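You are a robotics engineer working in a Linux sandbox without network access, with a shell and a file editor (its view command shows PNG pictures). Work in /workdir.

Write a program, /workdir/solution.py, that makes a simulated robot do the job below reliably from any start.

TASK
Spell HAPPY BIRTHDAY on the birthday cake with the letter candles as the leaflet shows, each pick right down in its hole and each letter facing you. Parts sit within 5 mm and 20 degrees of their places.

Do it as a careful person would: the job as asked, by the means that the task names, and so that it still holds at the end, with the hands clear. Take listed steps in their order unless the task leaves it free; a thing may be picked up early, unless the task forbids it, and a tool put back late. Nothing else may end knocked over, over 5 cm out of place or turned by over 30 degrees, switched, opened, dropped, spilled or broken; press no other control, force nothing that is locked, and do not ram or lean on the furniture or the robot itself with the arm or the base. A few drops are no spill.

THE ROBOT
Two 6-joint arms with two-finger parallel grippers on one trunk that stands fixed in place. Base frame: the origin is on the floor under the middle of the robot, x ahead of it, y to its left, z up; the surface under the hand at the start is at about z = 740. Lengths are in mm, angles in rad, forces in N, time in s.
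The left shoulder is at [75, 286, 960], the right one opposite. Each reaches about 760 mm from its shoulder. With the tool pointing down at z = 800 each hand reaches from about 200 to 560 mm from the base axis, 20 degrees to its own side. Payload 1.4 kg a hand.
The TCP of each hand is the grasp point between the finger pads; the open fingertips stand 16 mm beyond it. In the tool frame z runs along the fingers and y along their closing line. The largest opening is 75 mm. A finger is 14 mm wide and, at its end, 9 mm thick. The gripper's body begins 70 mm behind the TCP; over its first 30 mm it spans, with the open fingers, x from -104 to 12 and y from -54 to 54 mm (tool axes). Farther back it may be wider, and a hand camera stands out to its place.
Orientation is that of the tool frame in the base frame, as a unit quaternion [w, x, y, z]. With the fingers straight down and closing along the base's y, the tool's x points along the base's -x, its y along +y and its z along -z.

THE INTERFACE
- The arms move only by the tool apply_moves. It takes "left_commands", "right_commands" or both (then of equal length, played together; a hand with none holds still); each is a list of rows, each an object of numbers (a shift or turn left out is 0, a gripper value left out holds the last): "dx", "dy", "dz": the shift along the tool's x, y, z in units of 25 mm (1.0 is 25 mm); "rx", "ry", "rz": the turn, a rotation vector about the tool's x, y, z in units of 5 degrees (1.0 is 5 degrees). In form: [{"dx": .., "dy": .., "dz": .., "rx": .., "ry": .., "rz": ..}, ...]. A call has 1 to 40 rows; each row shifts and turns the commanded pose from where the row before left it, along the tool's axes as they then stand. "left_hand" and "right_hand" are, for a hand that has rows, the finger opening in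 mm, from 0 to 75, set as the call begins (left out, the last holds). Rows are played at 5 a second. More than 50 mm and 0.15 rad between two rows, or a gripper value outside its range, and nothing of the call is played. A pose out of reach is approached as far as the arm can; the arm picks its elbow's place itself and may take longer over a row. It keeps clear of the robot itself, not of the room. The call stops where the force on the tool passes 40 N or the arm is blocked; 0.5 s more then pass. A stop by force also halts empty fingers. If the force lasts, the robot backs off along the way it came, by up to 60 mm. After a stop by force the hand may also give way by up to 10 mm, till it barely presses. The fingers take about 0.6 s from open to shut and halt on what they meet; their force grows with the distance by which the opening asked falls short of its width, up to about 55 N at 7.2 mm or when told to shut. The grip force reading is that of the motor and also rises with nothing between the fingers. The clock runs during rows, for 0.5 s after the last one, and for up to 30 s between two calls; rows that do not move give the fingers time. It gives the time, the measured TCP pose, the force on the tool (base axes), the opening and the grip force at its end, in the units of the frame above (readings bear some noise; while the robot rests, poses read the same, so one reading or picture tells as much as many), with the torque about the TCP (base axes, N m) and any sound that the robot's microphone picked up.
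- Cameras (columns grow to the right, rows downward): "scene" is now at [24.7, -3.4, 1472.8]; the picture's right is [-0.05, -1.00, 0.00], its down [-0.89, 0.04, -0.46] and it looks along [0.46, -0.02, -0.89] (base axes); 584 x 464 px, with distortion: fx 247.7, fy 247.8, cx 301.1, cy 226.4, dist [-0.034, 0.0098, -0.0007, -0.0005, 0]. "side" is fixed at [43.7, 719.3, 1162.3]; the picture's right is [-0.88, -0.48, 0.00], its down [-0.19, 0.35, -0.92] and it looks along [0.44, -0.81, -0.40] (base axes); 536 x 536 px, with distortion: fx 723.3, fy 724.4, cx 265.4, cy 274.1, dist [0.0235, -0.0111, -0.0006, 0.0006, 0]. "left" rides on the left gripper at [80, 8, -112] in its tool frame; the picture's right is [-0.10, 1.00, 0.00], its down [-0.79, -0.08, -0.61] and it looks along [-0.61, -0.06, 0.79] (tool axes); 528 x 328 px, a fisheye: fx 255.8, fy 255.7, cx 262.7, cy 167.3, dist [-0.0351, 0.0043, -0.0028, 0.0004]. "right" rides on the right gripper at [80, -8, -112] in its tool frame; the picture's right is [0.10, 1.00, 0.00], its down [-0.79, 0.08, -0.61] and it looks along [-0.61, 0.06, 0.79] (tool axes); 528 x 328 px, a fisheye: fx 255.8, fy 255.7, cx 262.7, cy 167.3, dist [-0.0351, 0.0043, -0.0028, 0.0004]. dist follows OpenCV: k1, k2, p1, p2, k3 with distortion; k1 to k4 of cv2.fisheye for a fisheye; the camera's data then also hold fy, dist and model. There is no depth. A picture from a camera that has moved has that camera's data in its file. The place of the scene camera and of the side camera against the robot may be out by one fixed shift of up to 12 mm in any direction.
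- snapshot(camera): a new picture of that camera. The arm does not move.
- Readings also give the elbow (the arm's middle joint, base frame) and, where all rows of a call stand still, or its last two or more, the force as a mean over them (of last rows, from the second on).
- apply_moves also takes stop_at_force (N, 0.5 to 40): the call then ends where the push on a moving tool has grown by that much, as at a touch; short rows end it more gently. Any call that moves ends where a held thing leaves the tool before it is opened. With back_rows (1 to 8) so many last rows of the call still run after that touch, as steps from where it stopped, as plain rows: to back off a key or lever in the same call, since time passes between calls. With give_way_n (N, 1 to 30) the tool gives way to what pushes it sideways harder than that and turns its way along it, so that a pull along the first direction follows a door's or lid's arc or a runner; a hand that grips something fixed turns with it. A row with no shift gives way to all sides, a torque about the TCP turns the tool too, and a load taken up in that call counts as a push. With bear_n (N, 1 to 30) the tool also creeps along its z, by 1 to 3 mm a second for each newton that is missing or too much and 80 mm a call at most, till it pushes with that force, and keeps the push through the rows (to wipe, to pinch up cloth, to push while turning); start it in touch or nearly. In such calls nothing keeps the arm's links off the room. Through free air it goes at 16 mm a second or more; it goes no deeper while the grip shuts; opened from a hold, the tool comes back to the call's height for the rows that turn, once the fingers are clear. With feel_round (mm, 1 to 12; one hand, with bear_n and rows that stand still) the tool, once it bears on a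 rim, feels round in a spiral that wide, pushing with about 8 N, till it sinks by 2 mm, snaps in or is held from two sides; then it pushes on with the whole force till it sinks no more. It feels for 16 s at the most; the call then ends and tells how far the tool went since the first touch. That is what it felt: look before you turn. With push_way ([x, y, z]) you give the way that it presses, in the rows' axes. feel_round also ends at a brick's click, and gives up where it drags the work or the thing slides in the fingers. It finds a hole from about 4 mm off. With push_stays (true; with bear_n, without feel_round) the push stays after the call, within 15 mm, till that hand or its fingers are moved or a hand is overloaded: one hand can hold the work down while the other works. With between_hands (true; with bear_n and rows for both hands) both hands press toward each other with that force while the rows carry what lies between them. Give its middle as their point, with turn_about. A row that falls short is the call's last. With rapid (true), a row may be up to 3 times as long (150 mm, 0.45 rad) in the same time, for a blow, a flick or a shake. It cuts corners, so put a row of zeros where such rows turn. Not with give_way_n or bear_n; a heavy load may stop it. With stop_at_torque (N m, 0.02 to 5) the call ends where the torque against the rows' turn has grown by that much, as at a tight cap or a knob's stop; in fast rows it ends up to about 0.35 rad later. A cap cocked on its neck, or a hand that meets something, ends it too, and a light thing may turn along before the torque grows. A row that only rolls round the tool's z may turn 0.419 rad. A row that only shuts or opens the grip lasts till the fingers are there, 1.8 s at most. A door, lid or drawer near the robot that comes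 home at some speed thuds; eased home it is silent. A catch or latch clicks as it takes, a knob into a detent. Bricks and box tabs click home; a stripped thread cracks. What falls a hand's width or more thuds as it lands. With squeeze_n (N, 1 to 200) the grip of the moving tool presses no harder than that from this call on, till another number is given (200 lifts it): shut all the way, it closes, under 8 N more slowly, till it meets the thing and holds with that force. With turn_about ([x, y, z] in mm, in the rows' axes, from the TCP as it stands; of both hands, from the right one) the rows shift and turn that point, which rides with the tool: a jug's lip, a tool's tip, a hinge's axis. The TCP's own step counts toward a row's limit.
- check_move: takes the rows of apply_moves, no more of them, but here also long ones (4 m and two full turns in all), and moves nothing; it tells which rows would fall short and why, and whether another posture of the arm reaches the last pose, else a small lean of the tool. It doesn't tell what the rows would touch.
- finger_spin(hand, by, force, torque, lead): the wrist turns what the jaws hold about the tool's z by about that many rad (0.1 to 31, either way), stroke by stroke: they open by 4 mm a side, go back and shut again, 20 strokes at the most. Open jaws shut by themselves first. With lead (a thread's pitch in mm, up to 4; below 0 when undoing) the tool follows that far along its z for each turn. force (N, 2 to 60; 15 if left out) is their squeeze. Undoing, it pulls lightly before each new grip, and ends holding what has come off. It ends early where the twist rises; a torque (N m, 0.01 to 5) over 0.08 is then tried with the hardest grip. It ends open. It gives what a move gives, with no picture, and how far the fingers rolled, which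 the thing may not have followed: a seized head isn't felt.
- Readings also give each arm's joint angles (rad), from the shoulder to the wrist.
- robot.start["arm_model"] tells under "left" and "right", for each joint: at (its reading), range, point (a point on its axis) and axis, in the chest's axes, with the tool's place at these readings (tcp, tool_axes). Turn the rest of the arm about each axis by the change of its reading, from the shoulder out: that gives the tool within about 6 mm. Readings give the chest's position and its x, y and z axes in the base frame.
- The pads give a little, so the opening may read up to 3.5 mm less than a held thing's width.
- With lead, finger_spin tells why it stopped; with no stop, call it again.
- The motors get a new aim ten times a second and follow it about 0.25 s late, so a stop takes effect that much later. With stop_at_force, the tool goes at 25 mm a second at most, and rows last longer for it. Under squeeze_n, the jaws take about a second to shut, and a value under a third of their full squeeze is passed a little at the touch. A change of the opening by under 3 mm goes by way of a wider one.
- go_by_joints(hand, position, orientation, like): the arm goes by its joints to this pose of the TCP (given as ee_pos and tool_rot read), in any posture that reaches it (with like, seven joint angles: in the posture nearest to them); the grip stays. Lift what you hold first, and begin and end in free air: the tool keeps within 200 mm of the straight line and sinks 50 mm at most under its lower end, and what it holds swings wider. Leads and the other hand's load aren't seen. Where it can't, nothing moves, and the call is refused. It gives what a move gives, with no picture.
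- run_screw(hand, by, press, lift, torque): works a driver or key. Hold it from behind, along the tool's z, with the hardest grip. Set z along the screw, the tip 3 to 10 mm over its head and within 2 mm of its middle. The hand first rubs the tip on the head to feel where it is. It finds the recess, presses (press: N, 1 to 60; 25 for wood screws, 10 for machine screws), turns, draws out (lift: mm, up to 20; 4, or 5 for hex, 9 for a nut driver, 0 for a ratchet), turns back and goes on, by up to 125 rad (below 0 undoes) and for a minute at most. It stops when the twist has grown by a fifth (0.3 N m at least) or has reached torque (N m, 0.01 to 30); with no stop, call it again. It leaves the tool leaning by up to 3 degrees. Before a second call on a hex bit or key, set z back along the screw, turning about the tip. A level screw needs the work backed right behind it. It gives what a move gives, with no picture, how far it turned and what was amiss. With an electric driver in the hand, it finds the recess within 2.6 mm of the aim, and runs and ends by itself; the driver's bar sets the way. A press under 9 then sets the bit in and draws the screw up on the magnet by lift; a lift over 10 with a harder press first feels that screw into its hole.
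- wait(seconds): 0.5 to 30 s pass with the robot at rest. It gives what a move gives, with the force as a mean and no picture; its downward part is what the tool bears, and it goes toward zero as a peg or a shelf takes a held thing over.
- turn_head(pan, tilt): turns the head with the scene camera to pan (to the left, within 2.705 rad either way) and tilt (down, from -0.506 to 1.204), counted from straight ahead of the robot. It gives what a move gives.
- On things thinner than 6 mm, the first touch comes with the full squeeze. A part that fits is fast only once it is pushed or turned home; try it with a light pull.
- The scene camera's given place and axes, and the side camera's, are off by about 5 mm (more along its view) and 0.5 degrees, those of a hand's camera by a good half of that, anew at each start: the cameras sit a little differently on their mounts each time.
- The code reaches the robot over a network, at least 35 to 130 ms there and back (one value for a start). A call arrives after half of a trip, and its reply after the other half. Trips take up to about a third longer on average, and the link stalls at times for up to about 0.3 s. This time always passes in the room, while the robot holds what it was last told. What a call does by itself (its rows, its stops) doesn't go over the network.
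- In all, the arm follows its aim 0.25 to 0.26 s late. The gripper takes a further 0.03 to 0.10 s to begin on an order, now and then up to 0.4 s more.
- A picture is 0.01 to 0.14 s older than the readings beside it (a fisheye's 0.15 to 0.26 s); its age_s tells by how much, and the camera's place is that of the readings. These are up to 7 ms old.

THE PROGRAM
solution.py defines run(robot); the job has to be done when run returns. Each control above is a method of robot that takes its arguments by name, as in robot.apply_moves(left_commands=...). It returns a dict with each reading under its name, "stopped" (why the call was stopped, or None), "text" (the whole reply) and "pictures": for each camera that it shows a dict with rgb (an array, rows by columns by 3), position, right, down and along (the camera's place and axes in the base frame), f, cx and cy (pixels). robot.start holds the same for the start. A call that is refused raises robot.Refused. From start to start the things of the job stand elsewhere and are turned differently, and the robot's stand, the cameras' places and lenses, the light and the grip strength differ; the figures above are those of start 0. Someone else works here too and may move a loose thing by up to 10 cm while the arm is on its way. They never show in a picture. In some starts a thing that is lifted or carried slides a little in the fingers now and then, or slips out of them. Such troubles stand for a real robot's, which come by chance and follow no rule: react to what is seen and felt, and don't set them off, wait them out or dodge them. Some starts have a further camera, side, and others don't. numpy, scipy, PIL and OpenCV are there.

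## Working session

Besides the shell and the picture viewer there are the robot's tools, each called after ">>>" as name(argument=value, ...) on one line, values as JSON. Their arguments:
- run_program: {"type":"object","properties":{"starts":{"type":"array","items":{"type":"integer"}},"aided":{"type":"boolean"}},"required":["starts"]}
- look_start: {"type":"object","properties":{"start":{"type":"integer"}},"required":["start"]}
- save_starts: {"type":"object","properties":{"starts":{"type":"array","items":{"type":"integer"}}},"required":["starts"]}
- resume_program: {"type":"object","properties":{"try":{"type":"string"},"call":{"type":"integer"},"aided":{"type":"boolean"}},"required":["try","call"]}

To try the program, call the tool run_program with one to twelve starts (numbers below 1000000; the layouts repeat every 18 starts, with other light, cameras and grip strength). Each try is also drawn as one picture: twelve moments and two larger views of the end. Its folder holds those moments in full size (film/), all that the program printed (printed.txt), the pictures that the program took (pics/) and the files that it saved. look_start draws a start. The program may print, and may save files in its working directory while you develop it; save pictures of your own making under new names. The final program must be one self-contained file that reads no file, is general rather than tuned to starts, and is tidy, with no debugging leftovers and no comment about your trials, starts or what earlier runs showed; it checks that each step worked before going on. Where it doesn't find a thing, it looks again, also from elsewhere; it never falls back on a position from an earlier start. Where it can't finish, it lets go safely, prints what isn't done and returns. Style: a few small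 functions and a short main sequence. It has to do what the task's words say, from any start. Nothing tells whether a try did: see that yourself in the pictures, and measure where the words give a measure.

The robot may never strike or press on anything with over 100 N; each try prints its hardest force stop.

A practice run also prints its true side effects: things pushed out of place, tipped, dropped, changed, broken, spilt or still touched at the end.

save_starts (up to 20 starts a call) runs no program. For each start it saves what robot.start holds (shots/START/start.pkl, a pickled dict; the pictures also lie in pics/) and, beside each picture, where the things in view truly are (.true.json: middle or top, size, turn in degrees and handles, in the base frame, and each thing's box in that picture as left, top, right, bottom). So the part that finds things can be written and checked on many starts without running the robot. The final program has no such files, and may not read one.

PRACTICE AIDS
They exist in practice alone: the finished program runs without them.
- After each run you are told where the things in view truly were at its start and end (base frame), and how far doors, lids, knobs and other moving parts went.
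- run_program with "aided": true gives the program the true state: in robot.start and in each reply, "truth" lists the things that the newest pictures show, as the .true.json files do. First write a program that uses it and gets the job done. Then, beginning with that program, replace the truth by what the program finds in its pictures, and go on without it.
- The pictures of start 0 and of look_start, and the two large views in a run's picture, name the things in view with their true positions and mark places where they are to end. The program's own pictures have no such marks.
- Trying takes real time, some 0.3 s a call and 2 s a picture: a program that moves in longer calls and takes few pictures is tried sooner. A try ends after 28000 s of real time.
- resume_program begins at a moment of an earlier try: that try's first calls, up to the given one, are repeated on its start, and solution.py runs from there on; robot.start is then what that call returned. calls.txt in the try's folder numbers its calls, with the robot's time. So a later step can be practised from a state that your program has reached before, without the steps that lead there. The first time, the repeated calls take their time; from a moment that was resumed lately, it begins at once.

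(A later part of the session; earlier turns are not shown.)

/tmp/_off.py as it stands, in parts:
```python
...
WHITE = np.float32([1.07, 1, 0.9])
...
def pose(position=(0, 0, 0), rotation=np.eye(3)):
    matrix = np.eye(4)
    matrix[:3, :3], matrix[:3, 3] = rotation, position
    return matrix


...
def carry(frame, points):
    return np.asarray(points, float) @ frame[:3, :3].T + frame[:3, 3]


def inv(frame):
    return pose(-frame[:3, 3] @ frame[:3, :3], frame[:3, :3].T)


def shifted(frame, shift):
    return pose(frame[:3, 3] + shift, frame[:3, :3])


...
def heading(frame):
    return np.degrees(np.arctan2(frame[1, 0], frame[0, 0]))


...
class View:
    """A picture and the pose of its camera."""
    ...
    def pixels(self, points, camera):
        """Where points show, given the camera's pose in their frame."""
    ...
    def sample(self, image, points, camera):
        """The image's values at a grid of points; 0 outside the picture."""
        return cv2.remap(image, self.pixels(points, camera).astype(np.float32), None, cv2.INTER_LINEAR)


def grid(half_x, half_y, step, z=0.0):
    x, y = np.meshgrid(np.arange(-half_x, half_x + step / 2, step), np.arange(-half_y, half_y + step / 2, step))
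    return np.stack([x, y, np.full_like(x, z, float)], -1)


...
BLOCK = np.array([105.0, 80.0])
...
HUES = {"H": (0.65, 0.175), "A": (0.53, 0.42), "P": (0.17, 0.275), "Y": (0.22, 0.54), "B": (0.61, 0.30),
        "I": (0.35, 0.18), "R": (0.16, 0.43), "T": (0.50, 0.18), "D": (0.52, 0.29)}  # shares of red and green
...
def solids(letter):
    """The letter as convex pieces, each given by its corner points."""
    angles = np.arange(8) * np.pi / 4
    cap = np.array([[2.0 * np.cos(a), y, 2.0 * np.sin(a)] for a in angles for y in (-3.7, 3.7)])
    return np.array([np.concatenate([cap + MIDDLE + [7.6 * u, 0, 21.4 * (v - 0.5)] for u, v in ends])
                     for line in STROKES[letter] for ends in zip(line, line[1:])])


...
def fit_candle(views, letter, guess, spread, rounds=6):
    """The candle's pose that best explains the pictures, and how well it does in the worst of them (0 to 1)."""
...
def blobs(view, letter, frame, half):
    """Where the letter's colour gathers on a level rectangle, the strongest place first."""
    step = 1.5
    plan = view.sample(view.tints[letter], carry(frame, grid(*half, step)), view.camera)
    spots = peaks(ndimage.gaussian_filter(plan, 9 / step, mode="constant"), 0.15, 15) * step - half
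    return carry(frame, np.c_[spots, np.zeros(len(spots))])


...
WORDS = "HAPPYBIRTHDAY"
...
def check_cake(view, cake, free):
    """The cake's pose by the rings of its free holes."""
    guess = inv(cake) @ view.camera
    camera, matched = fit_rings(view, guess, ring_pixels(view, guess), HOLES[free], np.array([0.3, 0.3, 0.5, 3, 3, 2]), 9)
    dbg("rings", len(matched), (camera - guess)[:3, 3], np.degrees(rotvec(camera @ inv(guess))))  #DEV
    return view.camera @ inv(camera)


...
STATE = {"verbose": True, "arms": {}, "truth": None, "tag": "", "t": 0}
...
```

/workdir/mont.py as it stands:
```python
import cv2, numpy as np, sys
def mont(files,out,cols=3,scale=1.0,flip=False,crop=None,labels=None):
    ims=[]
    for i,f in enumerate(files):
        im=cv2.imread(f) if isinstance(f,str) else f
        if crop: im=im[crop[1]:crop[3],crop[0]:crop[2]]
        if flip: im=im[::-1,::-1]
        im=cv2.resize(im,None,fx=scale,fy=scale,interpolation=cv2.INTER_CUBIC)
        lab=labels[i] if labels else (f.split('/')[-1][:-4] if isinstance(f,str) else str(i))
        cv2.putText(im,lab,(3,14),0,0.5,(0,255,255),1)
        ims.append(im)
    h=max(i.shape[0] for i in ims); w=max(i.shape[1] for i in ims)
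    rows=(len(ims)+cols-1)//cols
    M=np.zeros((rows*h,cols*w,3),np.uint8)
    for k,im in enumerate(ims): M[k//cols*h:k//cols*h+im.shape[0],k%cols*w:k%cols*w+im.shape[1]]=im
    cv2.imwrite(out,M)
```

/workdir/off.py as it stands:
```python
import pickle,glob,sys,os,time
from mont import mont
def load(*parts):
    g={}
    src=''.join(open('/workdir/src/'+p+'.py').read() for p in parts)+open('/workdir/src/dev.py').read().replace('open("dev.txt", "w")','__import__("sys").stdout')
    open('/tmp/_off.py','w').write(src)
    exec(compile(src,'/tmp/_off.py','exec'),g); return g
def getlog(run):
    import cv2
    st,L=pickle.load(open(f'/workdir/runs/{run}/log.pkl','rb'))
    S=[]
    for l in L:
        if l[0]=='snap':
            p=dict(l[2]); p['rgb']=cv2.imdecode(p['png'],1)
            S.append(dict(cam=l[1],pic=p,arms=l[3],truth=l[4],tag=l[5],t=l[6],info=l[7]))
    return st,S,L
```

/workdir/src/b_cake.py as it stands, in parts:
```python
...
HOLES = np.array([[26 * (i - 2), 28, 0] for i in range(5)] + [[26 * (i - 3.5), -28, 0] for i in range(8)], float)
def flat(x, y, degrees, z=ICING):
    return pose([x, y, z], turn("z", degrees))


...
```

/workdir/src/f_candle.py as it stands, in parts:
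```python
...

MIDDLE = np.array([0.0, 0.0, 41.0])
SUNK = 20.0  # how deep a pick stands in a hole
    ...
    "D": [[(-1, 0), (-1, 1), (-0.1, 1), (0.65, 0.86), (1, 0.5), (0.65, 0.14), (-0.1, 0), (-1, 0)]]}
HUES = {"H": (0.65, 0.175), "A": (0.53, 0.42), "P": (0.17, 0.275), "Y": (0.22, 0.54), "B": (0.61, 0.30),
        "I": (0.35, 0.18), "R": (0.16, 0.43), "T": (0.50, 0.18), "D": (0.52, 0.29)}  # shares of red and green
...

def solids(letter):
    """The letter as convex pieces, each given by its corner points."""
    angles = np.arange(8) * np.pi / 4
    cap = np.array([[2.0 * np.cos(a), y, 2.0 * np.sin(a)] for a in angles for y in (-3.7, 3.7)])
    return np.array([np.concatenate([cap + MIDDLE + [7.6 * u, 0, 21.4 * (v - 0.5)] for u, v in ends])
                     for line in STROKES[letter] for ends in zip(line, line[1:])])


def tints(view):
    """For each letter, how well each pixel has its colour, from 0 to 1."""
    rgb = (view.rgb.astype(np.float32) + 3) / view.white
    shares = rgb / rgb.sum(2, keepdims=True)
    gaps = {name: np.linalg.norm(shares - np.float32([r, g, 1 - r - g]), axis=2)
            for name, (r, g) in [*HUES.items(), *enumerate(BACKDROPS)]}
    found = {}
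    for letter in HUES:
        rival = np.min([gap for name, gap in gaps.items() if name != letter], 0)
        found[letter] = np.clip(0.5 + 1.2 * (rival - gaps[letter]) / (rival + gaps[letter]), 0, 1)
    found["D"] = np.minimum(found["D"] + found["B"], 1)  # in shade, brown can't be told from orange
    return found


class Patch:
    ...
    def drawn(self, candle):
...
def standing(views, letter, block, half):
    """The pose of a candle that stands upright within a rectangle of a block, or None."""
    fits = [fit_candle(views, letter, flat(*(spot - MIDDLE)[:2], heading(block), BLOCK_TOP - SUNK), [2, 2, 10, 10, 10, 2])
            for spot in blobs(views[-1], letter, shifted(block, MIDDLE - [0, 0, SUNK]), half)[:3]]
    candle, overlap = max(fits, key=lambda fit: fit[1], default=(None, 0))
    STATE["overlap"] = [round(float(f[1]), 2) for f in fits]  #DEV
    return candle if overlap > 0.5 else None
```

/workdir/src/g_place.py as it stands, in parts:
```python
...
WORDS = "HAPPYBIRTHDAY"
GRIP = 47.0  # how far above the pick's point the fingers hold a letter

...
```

View /workdir/v/a.png

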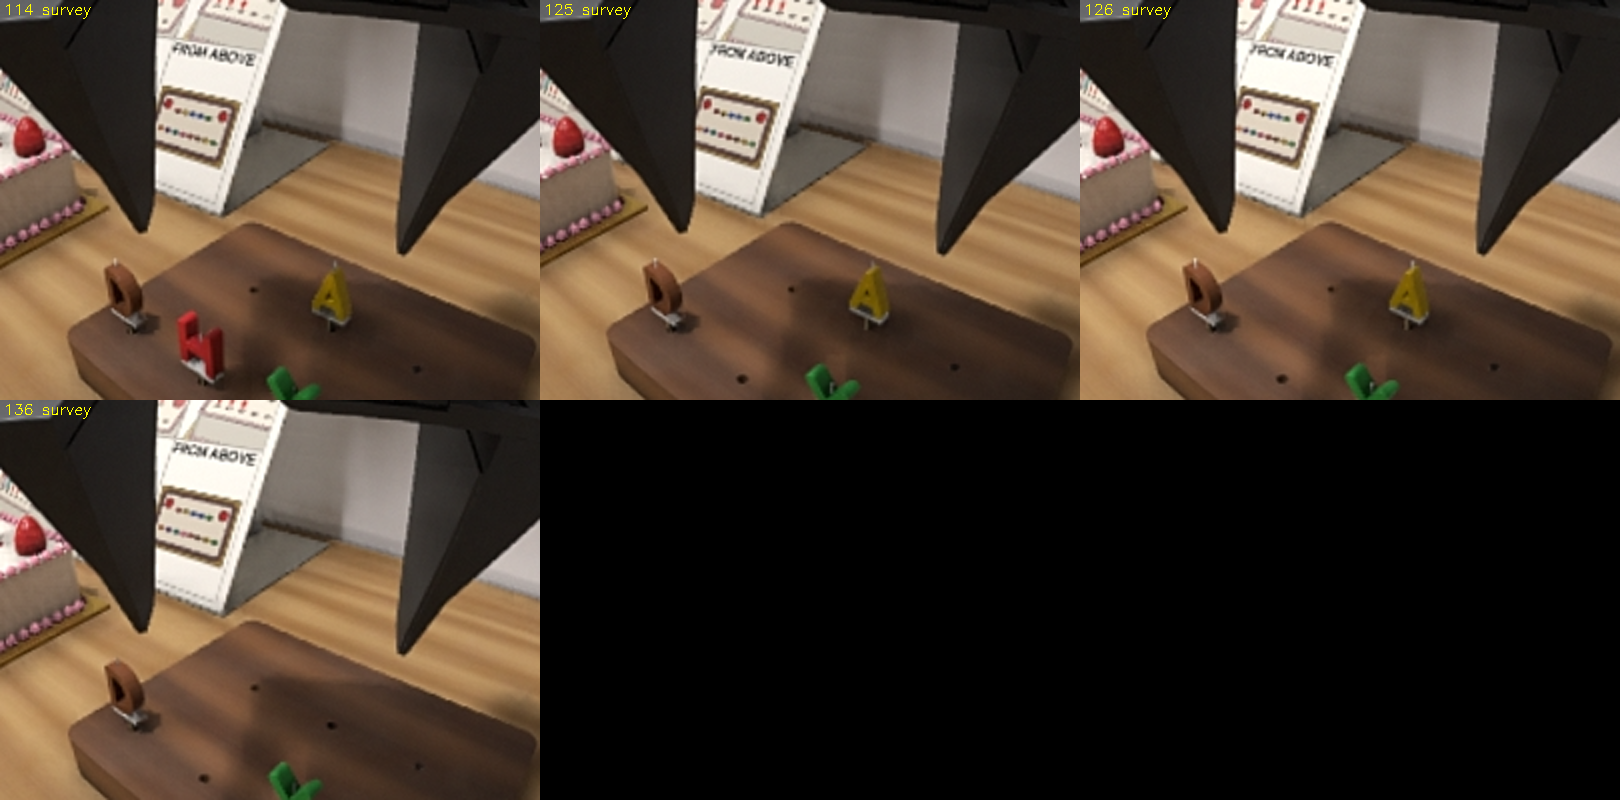

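```bash
cd /workdir && cat > an10.py <<'E'
from off import *
import numpy as np, cv2
g=load('a_core','b_cake','c_calib','d_table','e_turn','f_candle','g_place'); globals().update({k:v for k,v in g.items() if not k.startswith('__')})
g['dbg']=lambda *a:None
st,S,L=getlog('010_start16')
holes=iter([0,1,2,3,4,5,6,7,8,9,11,12]); ims=[]
for k,e in enumerate(S):
    if e['tag']=='station':
        hole=next(holes)
        if hole not in (3,4,5,6,8,9): continue
        a=e['arms'][e['cam']]; i=e['info']; v=View(e['pic']); v.camera=a['tool']@a['eye']; c=check_cake(v,i['cake'],np.arange(hole,13))
        for h in range(hole):
            if h==6: continue
            cand=c@pose(HOLES[h]-[0,0,22]); px=v.pixels(carry(cand,[0,0,38]),v.camera)
            if abs(HOLES[h][1]-0)>0 and 30<px[1]<300 and (h in (hole-1,0,4,5)):
                f,o=fit_candle([v],WORDS[h],cand,[1,1,3,0.1,0.1,3])
                x0,y0=int(px[0])-35,int(px[1])-35; im=cv2.resize(v.rgb[y0:y0+70,x0:x0+70,::-1],None,fx=4,fy=4,interpolation=cv2.INTER_CUBIC)
                m=np.zeros(im.shape[:2],np.uint8)
                for piece in solids(WORDS[h]): cv2.fillConvexPoly(m,cv2.convexHull(np.int32((v.pixels(carry(cand,piece),v.camera)-[x0,y0]+.5)*4)),255)
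                cv2.drawContours(im,cv2.findContours(m,cv2.RETR_LIST,cv2.CHAIN_APPROX_NONE)[0],-1,(255,255,255),1)
                ims.append(im); print(hole,WORDS[h],(inv(cand)@f)[:3,3],round(o,2))
mont(ims[:15],'v/a.png',cols=5,flip=True)
E
python an10.py
```

```text
3 H [-0.1  0.1 11.7] 0.33
3 P [0.  0.1 4.8] 0.82
4 P [-0.1  0.2 -1.2] 0.44
5 H [0.2 0.2 2.1] 0.56
5 Y [-0.   0.3  1.6] 0.61
6 H [-0.2  0.2  7.2] 0.48
6 B [ 0.  -1.   0.1] 0.17
8 H [-0.3 -0.2 13.7] 0.53
8 B [ 0.1 -0.9 -0.3] 0.1
8 R [-0.1 -0.4  4.9] 0.75
9 H [-0.2  0.  12.8] 0.38
9 B [ 0.1 -0.7 -0.3] 0.0
9 T [-0.2 -0.3  5.2] 0.47
```

View /workdir/v/a.png

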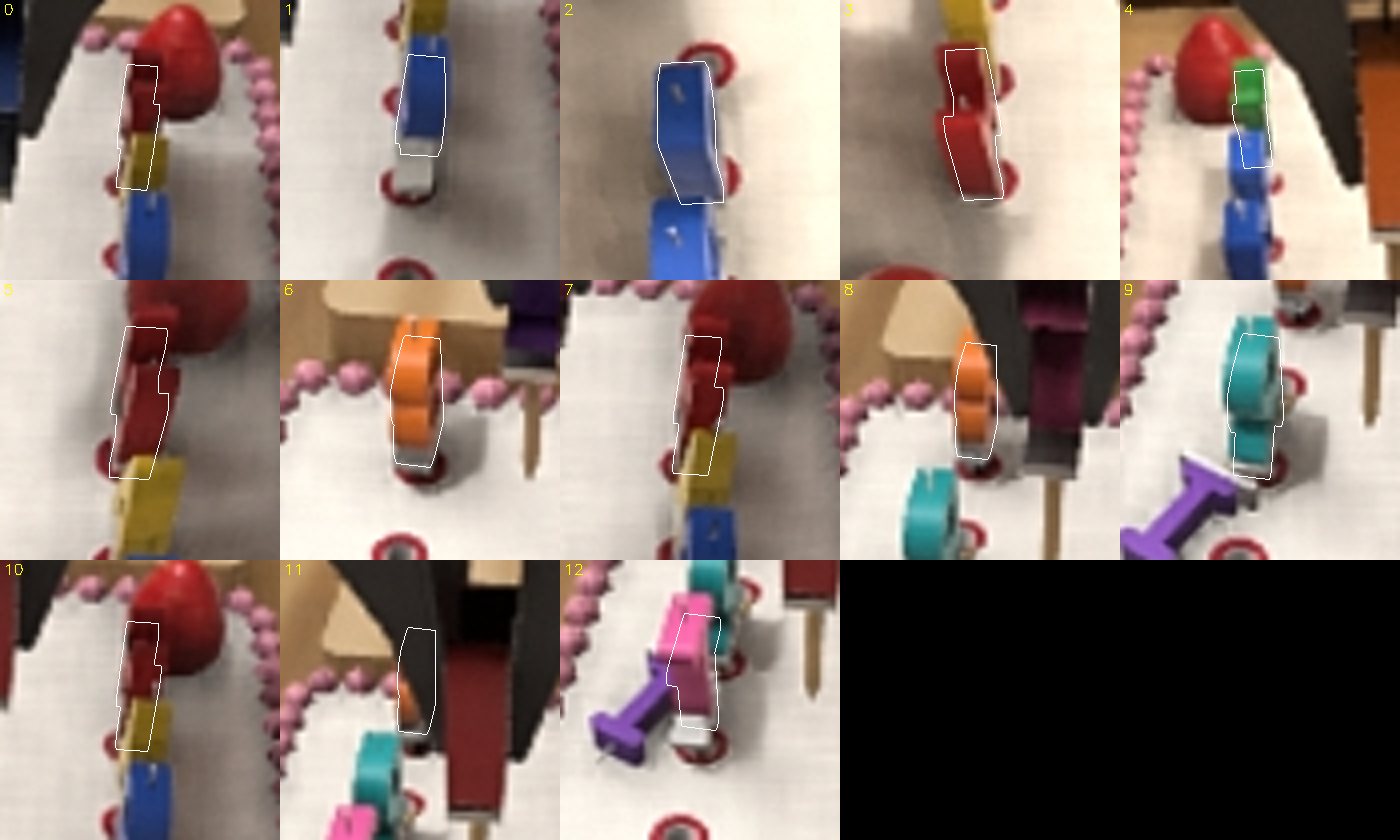

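```bash
cd /workdir && cat > an11.py <<'E'
from off import *
import numpy as np, cv2
g=load('a_core','b_cake','c_calib','d_table','e_turn','f_candle','g_place'); globals().update({k:v for k,v in g.items() if not k.startswith('__')})
st,S,L=getlog('010_start16'); ims=[]
for k in (93,97,104,107,114):
    e=S[k]
    if 'cake' not in e['info']: continue
    a=e['arms'][e['cam']]; v=View(e['pic']); v.camera=a['tool']@a['eye']; c=check_cake(v,e['info']['cake'],np.arange(6,13))
    P=carry(c@flat(-38,-36,-25,0),grid(40,20,0.1,4)); im=v.sample(v.rgb,P,v.camera)[::-1,:,::-1].copy()
    for x in range(0,801,50): cv2.line(im,(x,0),(x,12 if x%100 else 25),(0,0,0))
    ims.append(im); print(k,e['tag'],(inv(c@flat(-38,-36,-25,0))@v.camera)[:3,3])
mont(ims,'v/a.png',cols=2)
E
python an11.py
```

```text
rings 1 [ 0.2  0.4 -0.1] [ 0. -0. -0.]
93 up [ 73.7  49.  167.7]
rings 5 [-1.3 -1.9  1.3] [-0.1  0.   0.1]
97 station [-122.8   -9.9  176.9]
rings 3 [-1.4  0.2 -1.6] [ 0.  -0.   0.1]
107 station [108.5  98.5 173.4]
```

View /workdir/v/a.png

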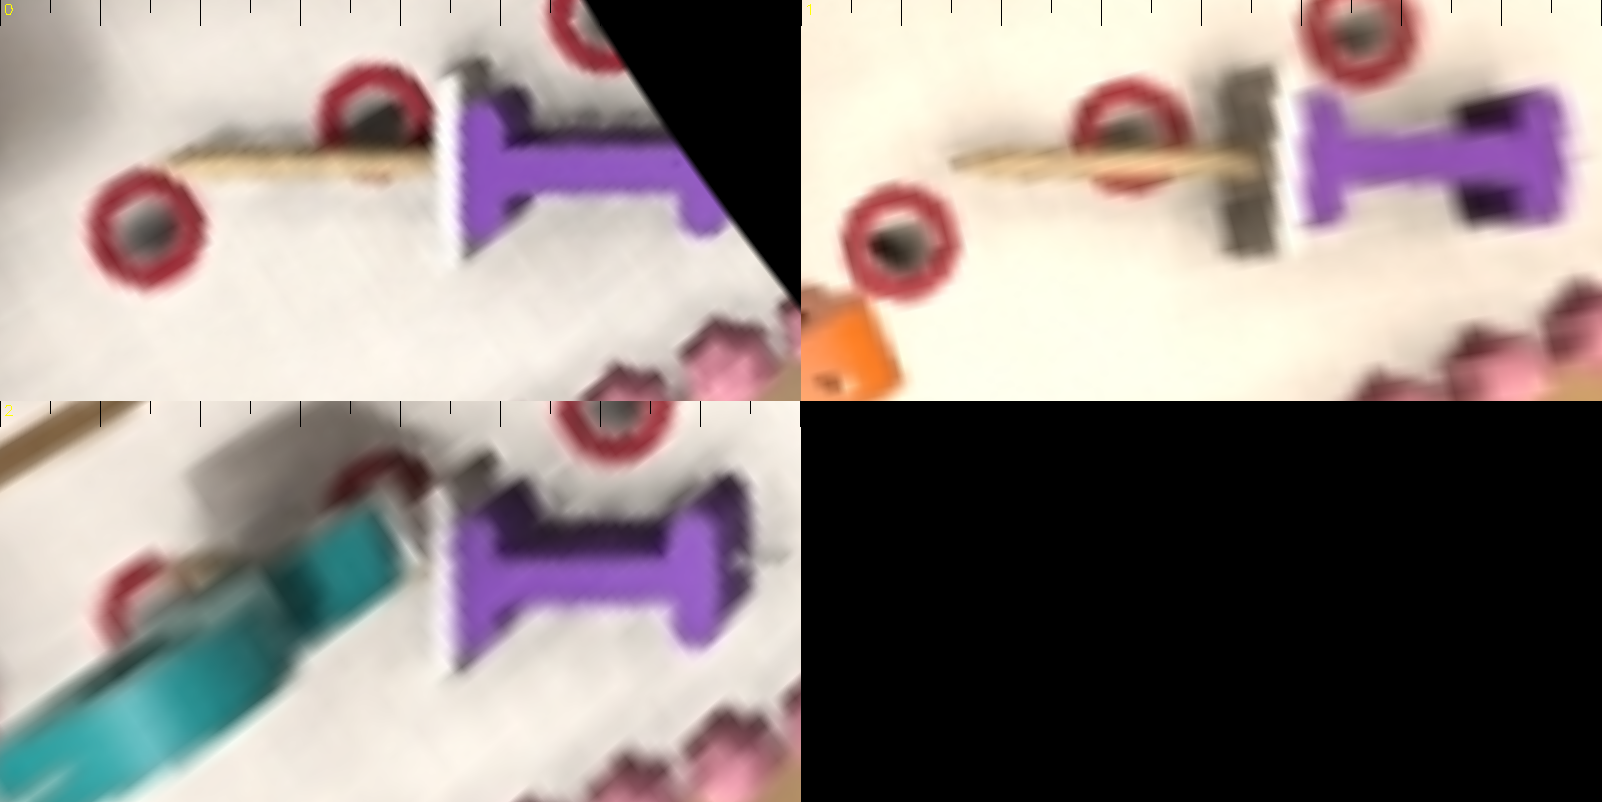

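```bash
cd /workdir && sed -i 's/MIDDLE = np.array(\[0.0, 0.0, 41.0\])/MIDDLE = np.array([0.0, 0.0, 45.7])/' src/f_candle.py && sed -i 's/^GRIP = 47.0/GRIP = 51.0/' src/g_place.py
cat > an12.py <<'E'
from off import *
import numpy as np, cv2
g=load('a_core','b_cake','c_calib','d_table','e_turn','f_candle','g_place'); globals().update({k:v for k,v in g.items() if not k.startswith('__')})
g['dbg']=lambda *a:None
np.set_printoptions(precision=3)
ims=[]
def whites(S):
    W={}
    for h in('left','right'):
        w=[]
        for e in S:
            if e['cam']==h and e['tag'] in('calib','cake','') and len(w)<5:
                v=View(e['pic']); px=v.log[100:170,200:330].reshape(-1,3); b=px.sum(1); px=px[(b>np.percentile(b,50))]; px=np.median(px,0); w.append(px-px[1])
        W[h]=np.exp(np.median(w,0)).astype(np.float32) if w else WHITE
    return W
for run,tg in (('010_start16','survey'),('009_start2','block'),('009_start6','block'),('009_start10','block')):
    st,S,L=getlog(run); W=whites(S); print(run,W)
    E=[e for e in S if e['tag']==tg and e['cam']=='right'][:1]
    for e in E:
        a=e['arms']['right']; v=View(e['pic']); v.camera=a['tool']@a['eye']; v.white=W['right']
        p=carry(e['info']['block'],[-78,-50,25]); px=v.pixels(p,v.camera).astype(int)
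        rgb=(v.rgb.astype(np.float32)+3)/v.white; sh=rgb/rgb.sum(2,keepdims=True)
        sl=np.s_[max(px[1]-40,0):px[1]+40,px[0]-45:px[0]+45]
        gray=lambda x:cv2.cvtColor(np.uint8(np.clip(x,0,1)*255),cv2.COLOR_GRAY2BGR)
        ims+=[v.rgb[sl][:,:,::-1].copy(),gray((sh[sl][...,0]-0.35)/0.25),gray((sh[sl][...,1]-0.25)/0.12),gray(v.tints['D'][sl])]
mont(ims,'v/a.png',cols=4,scale=3,flip=True)
E
python an12.py
```

```text
010_start16 {'left': array([1.077, 1.   , 0.915], dtype=float32), 'right': array([1.034, 1.   , 0.957], dtype=float32)}
009_start2 {'left': array([1.079, 1.   , 0.889], dtype=float32), 'right': array([1.092, 1.   , 0.873], dtype=float32)}
009_start6 {'left': array([1.085, 1.   , 0.911], dtype=float32), 'right': array([1.115, 1.   , 0.9  ], dtype=float32)}
009_start10 {'left': array([1.045, 1.   , 0.945], dtype=float32), 'right': array([1.068, 1.   , 0.92 ], dtype=float32)}
```

View /workdir/v/a.png

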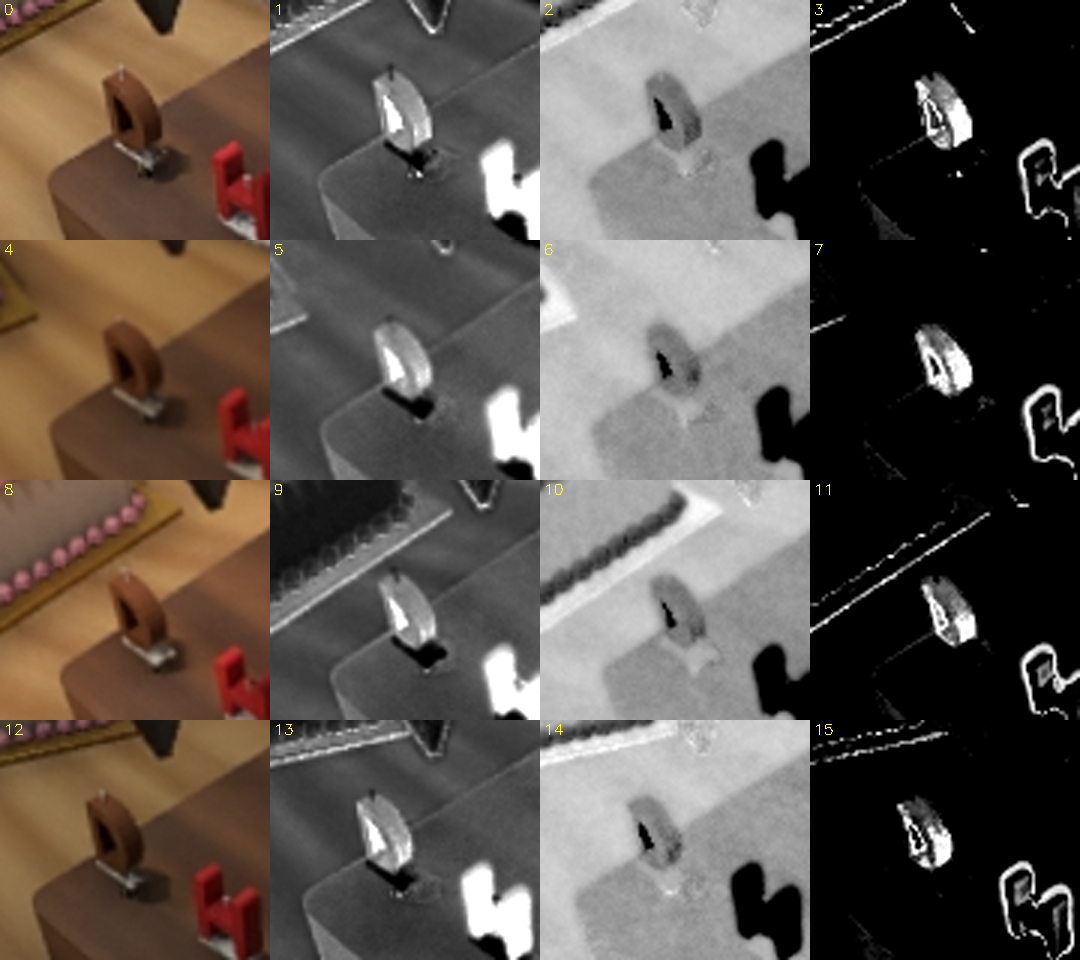

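```bash
cd /workdir && cat > an13.py <<'E'
from off import *
import numpy as np, cv2, pickle
g=load('a_core','b_cake','c_calib','d_table','e_turn','f_candle','g_place'); globals().update({k:v for k,v in g.items() if not k.startswith('__')})
g['dbg']=lambda *a:None; g['SUNK']=20
exec(open('an12.py').read().split('ims=[]')[1].split('for run')[0])
data={l:[] for l in HUES}; bg=[]
def collect(v,letter,f):
    m=np.zeros(v.rgb.shape[:2],np.uint8)
    for piece in solids(letter): cv2.fillConvexPoly(m,cv2.convexHull(np.int32(v.pixels(carry(f,piece),v.camera)+.5)),255)
    rgb=(v.rgb.astype(np.float32)+3)/v.white
    data[letter].append(rgb[cv2.erode(m,np.ones((3,3)))>0])
    return m
for run,tg in (('010_start16','survey|above|at'),('009_start2','block'),('009_start6','block'),('009_start10','block')):
    st,S,L=getlog(run); W=whites(S); import re; n=0
    for e in S:
        if not re.fullmatch(tg,e['tag']): continue
        a=e['arms'][e['cam']]; v=View(e['pic']); v.camera=a['tool']@a['eye']; v.white=W[e['cam']]
        if 'candle' in e['info']:
            f,o=fit_candle([v],e['info']['letter'],shifted(e['info']['candle'],[0,0,-4.7]),[1,1,2,3,3,3]); collect(v,e['info']['letter'],f); continue
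        if e['tag']=='survey':
            n+=1
            if n not in (1,4): continue
        block=e['info']['block']; M=0
        for letter in ('HPBRYA' if e['cam']=='left' else 'PATDHYI'):
            fits=[fit_candle([v],letter,flat(*(s-MIDDLE)[:2],heading(block),750),[2,2,10,10,10,2]) for s in blobs(v,letter,shifted(block,[0,0,25]),BLOCK)[:2]]
            if fits:
                f,o=max(fits,key=lambda x:x[1])
                if o>0.42: M=M|collect(v,letter,f)
        rgb=(v.rgb.astype(np.float32)+3)/v.white
        px=v.pixels(carry(block,grid(130,100,4)).reshape(-1,3),v.camera).astype(int); px=px[(px[:,0]>40)&(px[:,0]<490)&(px[:,1]>0)&(px[:,1]<328)]
        M=cv2.dilate(np.uint8(M),np.ones((9,9)))
        px=px[M[px[:,1],px[:,0]]==0]; bg.append(rgb[px[:,1],px[:,0]])
pickle.dump((data,bg),open('hues.pkl','wb'))
E
python an13.py; cat > an14.py <<'E'
import pickle,numpy as np,cv2
data,bg=pickle.load(open('hues.pkl','rb'))
im=np.full((900,1200,3),255,np.uint8)
def xy(c):
    s=c/c.sum(1,keepdims=True); return np.int32(np.c_[s[:,0]*1300,900-s[:,1]*1200])
for v in np.arange(0,1,.1):
    cv2.line(im,(int(v*1300),0),(int(v*1300),900),(220,220,220)); cv2.line(im,(0,int(900-v*1200)),(1200,int(900-v*1200)),(220,220,220)); cv2.putText(im,f'{v:.1f}',(int(v*1300),890),0,.5,(0,0,0)); cv2.putText(im,f'{v:.1f}',(0,int(900-v*1200)),0,.5,(0,0,0))
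col=dict(H=(0,0,255),A=(0,200,220),P=(255,0,0),Y=(0,180,0),B=(0,130,255),I=(200,0,130),R=(160,160,0),T=(200,120,255),D=(20,50,110))
rng=np.random.default_rng(0)
b=np.concatenate(bg); p=xy(b); im[np.clip(p[:,1],0,899),np.clip(p[:,0],0,1199)]=(130,130,130)
for l,d in data.items():
    c=np.concatenate(d); c=c[rng.permutation(len(c))[:3000]]; p=xy(c); im[np.clip(p[:,1],0,899),np.clip(p[:,0],0,1199)]=col[l]
    s=c/c.sum(1,keepdims=True); m=np.median(s,0); dirn=(m-1/3)/np.linalg.norm(m-1/3); t=(s-1/3)@dirn; o=np.argsort(t)
    print(l,len(d),[np.median(s[o[int(len(o)*q):int(len(o)*(q+.06))]],0)[:2].round(3).tolist() for q in (.04,.47,.92)])
cv2.imwrite('v/a.png',im)
E
python an14.py
```

```text
H 25 [[0.5440000295639038, 0.2290000021457672], [0.6549999713897705, 0.18199999630451202], [0.7829999923706055, 0.11599999666213989]]
A 29 [[0.48500001430511475, 0.3919999897480011], [0.5130000114440918, 0.41200000047683716], [0.5410000085830688, 0.43299999833106995]]
P 26 [[0.257999986410141, 0.2879999876022339], [0.1809999942779541, 0.2750000059604645], [0.12999999523162842, 0.26499998569488525]]
Y 26 [[0.3070000112056732, 0.4309999942779541], [0.23800000548362732, 0.5149999856948853], [0.1889999955892563, 0.5989999771118164]]
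B 14 [[0.5550000071525574, 0.30300000309944153], [0.6029999852180481, 0.29600000381469727], [0.6399999856948853, 0.29100000858306885]]
I 9 [[0.34700000286102295, 0.22699999809265137], [0.34200000762939453, 0.19099999964237213], [0.3440000116825104, 0.16500000655651093]]
R 14 [[0.24899999797344208, 0.39500001072883606], [0.17499999701976776, 0.42100000381469727], [0.09600000083446503, 0.4449999928474426]]
T 12 [[0.4580000042915344, 0.2240000069141388], [0.4860000014305115, 0.19099999964237213], [0.5320000052452087, 0.17299999296665192]]
D 5 [[0.44600000977516174, 0.3089999854564667], [0.49799999594688416, 0.3070000112056732], [0.6639999747276306, 0.25099998712539673]]
```

View /workdir/v/a.png

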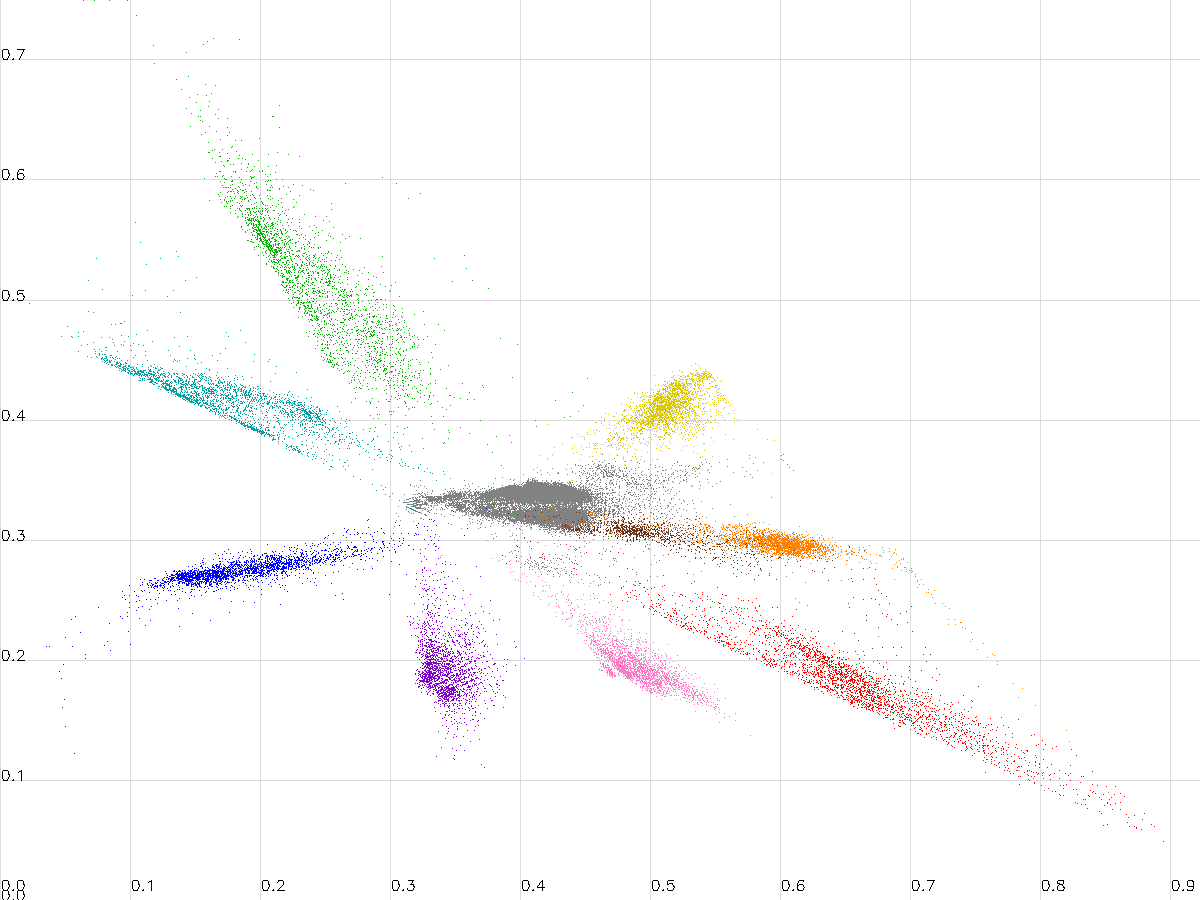

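```bash
cd /workdir && python - <<'E'
p='src/f_candle.py'; s=open(p).read()
a=s.index('HUES = {'); b=s.index('def solids')
s=s[:a]+'''HUES = {"H": (0.61, 0.20), "A": (0.505, 0.405), "P": (0.20, 0.28), "Y": (0.25, 0.50), "B": (0.58, 0.30),
        "I": (0.34, 0.20), "R": (0.19, 0.415), "T": (0.48, 0.20), "D": (0.49, 0.307)}  # shares of red and green
BACKDROPS = [(0.333, 0.333), (0.39, 0.335), (0.44, 0.342), (0.425, 0.32), (0.47, 0.355), (0.42, 0.28)]


'''+s[b:]
a=s.index('    shares = rgb / rgb.sum'); b=s.index('    found = {}\n    for letter in HUES')
s=s[:a]+'''    hue, gaps = rgb[..., :2] / rgb.sum(2, keepdims=True) - 1 / 3, {}
    for name, shares in [*HUES.items(), *enumerate(BACKDROPS)]:
        own = np.float32(shares) - 1 / 3
        deeper = np.maximum(hue @ own / (own @ own), 1)[..., None] if name in HUES and name != "D" else 1
        gaps[name] = np.linalg.norm(hue - deeper * own, axis=2)
'''+s[b:]
open(p,'w').write(s)
E
cat > an15.py <<'E'
from off import *
import numpy as np, cv2, pickle,re
g=load('a_core','b_cake','c_calib','d_table','e_turn','f_candle','g_place'); globals().update({k:v for k,v in g.items() if not k.startswith('__')})
g['dbg']=lambda *a:None
exec(open('an12.py').read().split('ims=[]')[1].split('for run')[0])
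for run,tg in (('010_start16','survey'),('009_start2','block'),('009_start6','block'),('009_start10','block')):
    st,S,L=getlog(run); W=whites(S)
    for h in ('left','right'):
        e=[e for e in S if e['tag']==tg and e['cam']==h][0]
        a=e['arms'][h]; v=View(e['pic']); v.camera=a['tool']@a['eye']; v.white=W[h]; out=''
        t=time.time()
        for letter in HUES:
            c=standing([v],letter,e['info']['block'],BLOCK); out+=f" {letter}{STATE['overlap']}"
        print(run[4:],h,out,round(time.time()-t,1))
st,S,L=getlog('010_start16'); W=whites(S); ims=[]
def view(e):
    a=e['arms'][e['cam']]; v=View(e['pic']); v.camera=a['tool']@a['eye']; v.white=W[e['cam']]; return v
for k,e in enumerate(S):
    if e['tag']=='at':
        f,o=fit_candle([view(S[k-1]),view(e)],e['info']['letter'],shifted(e['info']['candle'],[0,0,-4.7]),[1,1,2,2,2,2]); print(e['info']['letter'],f[:3,3]+[0,0,4.7],round(o,2))
        ims.append(np.vstack([np.uint8(255*np.dstack([p.drawn(f),p.seen,p.seen])) for p in STATE['patches']]))
mont(ims,'v/a.png',cols=12,scale=2,flip=True)
E
python an15.py
```

```text
start16 left  H[0.78] A[0.74] P[0.71] Y[0.79] B[0.83] I[] R[0.86] T[] D[0.86, 0.11] 0.6
start16 right  H[0.88] A[0.8] P[0.9] Y[0.86] B[] I[0.87] R[] T[0.82] D[0.81] 0.5
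start2 left  H[0.83] A[0.84] P[0.8] Y[0.86] B[0.85] I[] R[0.87] T[] D[0.84] 0.6
start2 right  H[0.88] A[0.81] P[0.89] Y[0.84] B[] I[0.85] R[] T[0.8] D[0.84, 0.13, 0.18] 0.6
start6 left  H[0.74] A[0.77] P[0.83] Y[0.8] B[0.81] I[] R[0.59] T[] D[0.9] 0.6
start6 right  H[0.88] A[0.79] P[0.89] Y[0.84] B[] I[0.85] R[] T[0.83] D[0.7, 0.16] 0.6
start10 left  H[0.75] A[0.76] P[0.75] Y[0.78] B[0.84] I[] R[0.87] T[] D[0.86] 0.5
start10 right  H[0.89] A[0.82] P[0.89] Y[0.87] B[] I[0.85] R[] T[0.84] D[0.82, 0.22, 0.21] 0.6
H [408.5 350.7 748.7] 0.75
A [342.6 247.2 749.8] 0.66
P [410.8 300.6 748.3] 0.79
P [ 431.  -307.2  750.8] 0.67
Y [340.2 300.5 750.3] 0.73
B [415.2 247.6 748.3] 0.77
I [ 347.6 -434.6  754.7] 0.83
R [339.4 352.  749.3] 0.81
T [ 420.9 -413.   751.3] 0.77
H [ 357.8 -330.7  752.1] 0.79
A [ 424.3 -360.5  752. ] 0.77
Y [ 352.6 -382.3  753.9] 0.77
```

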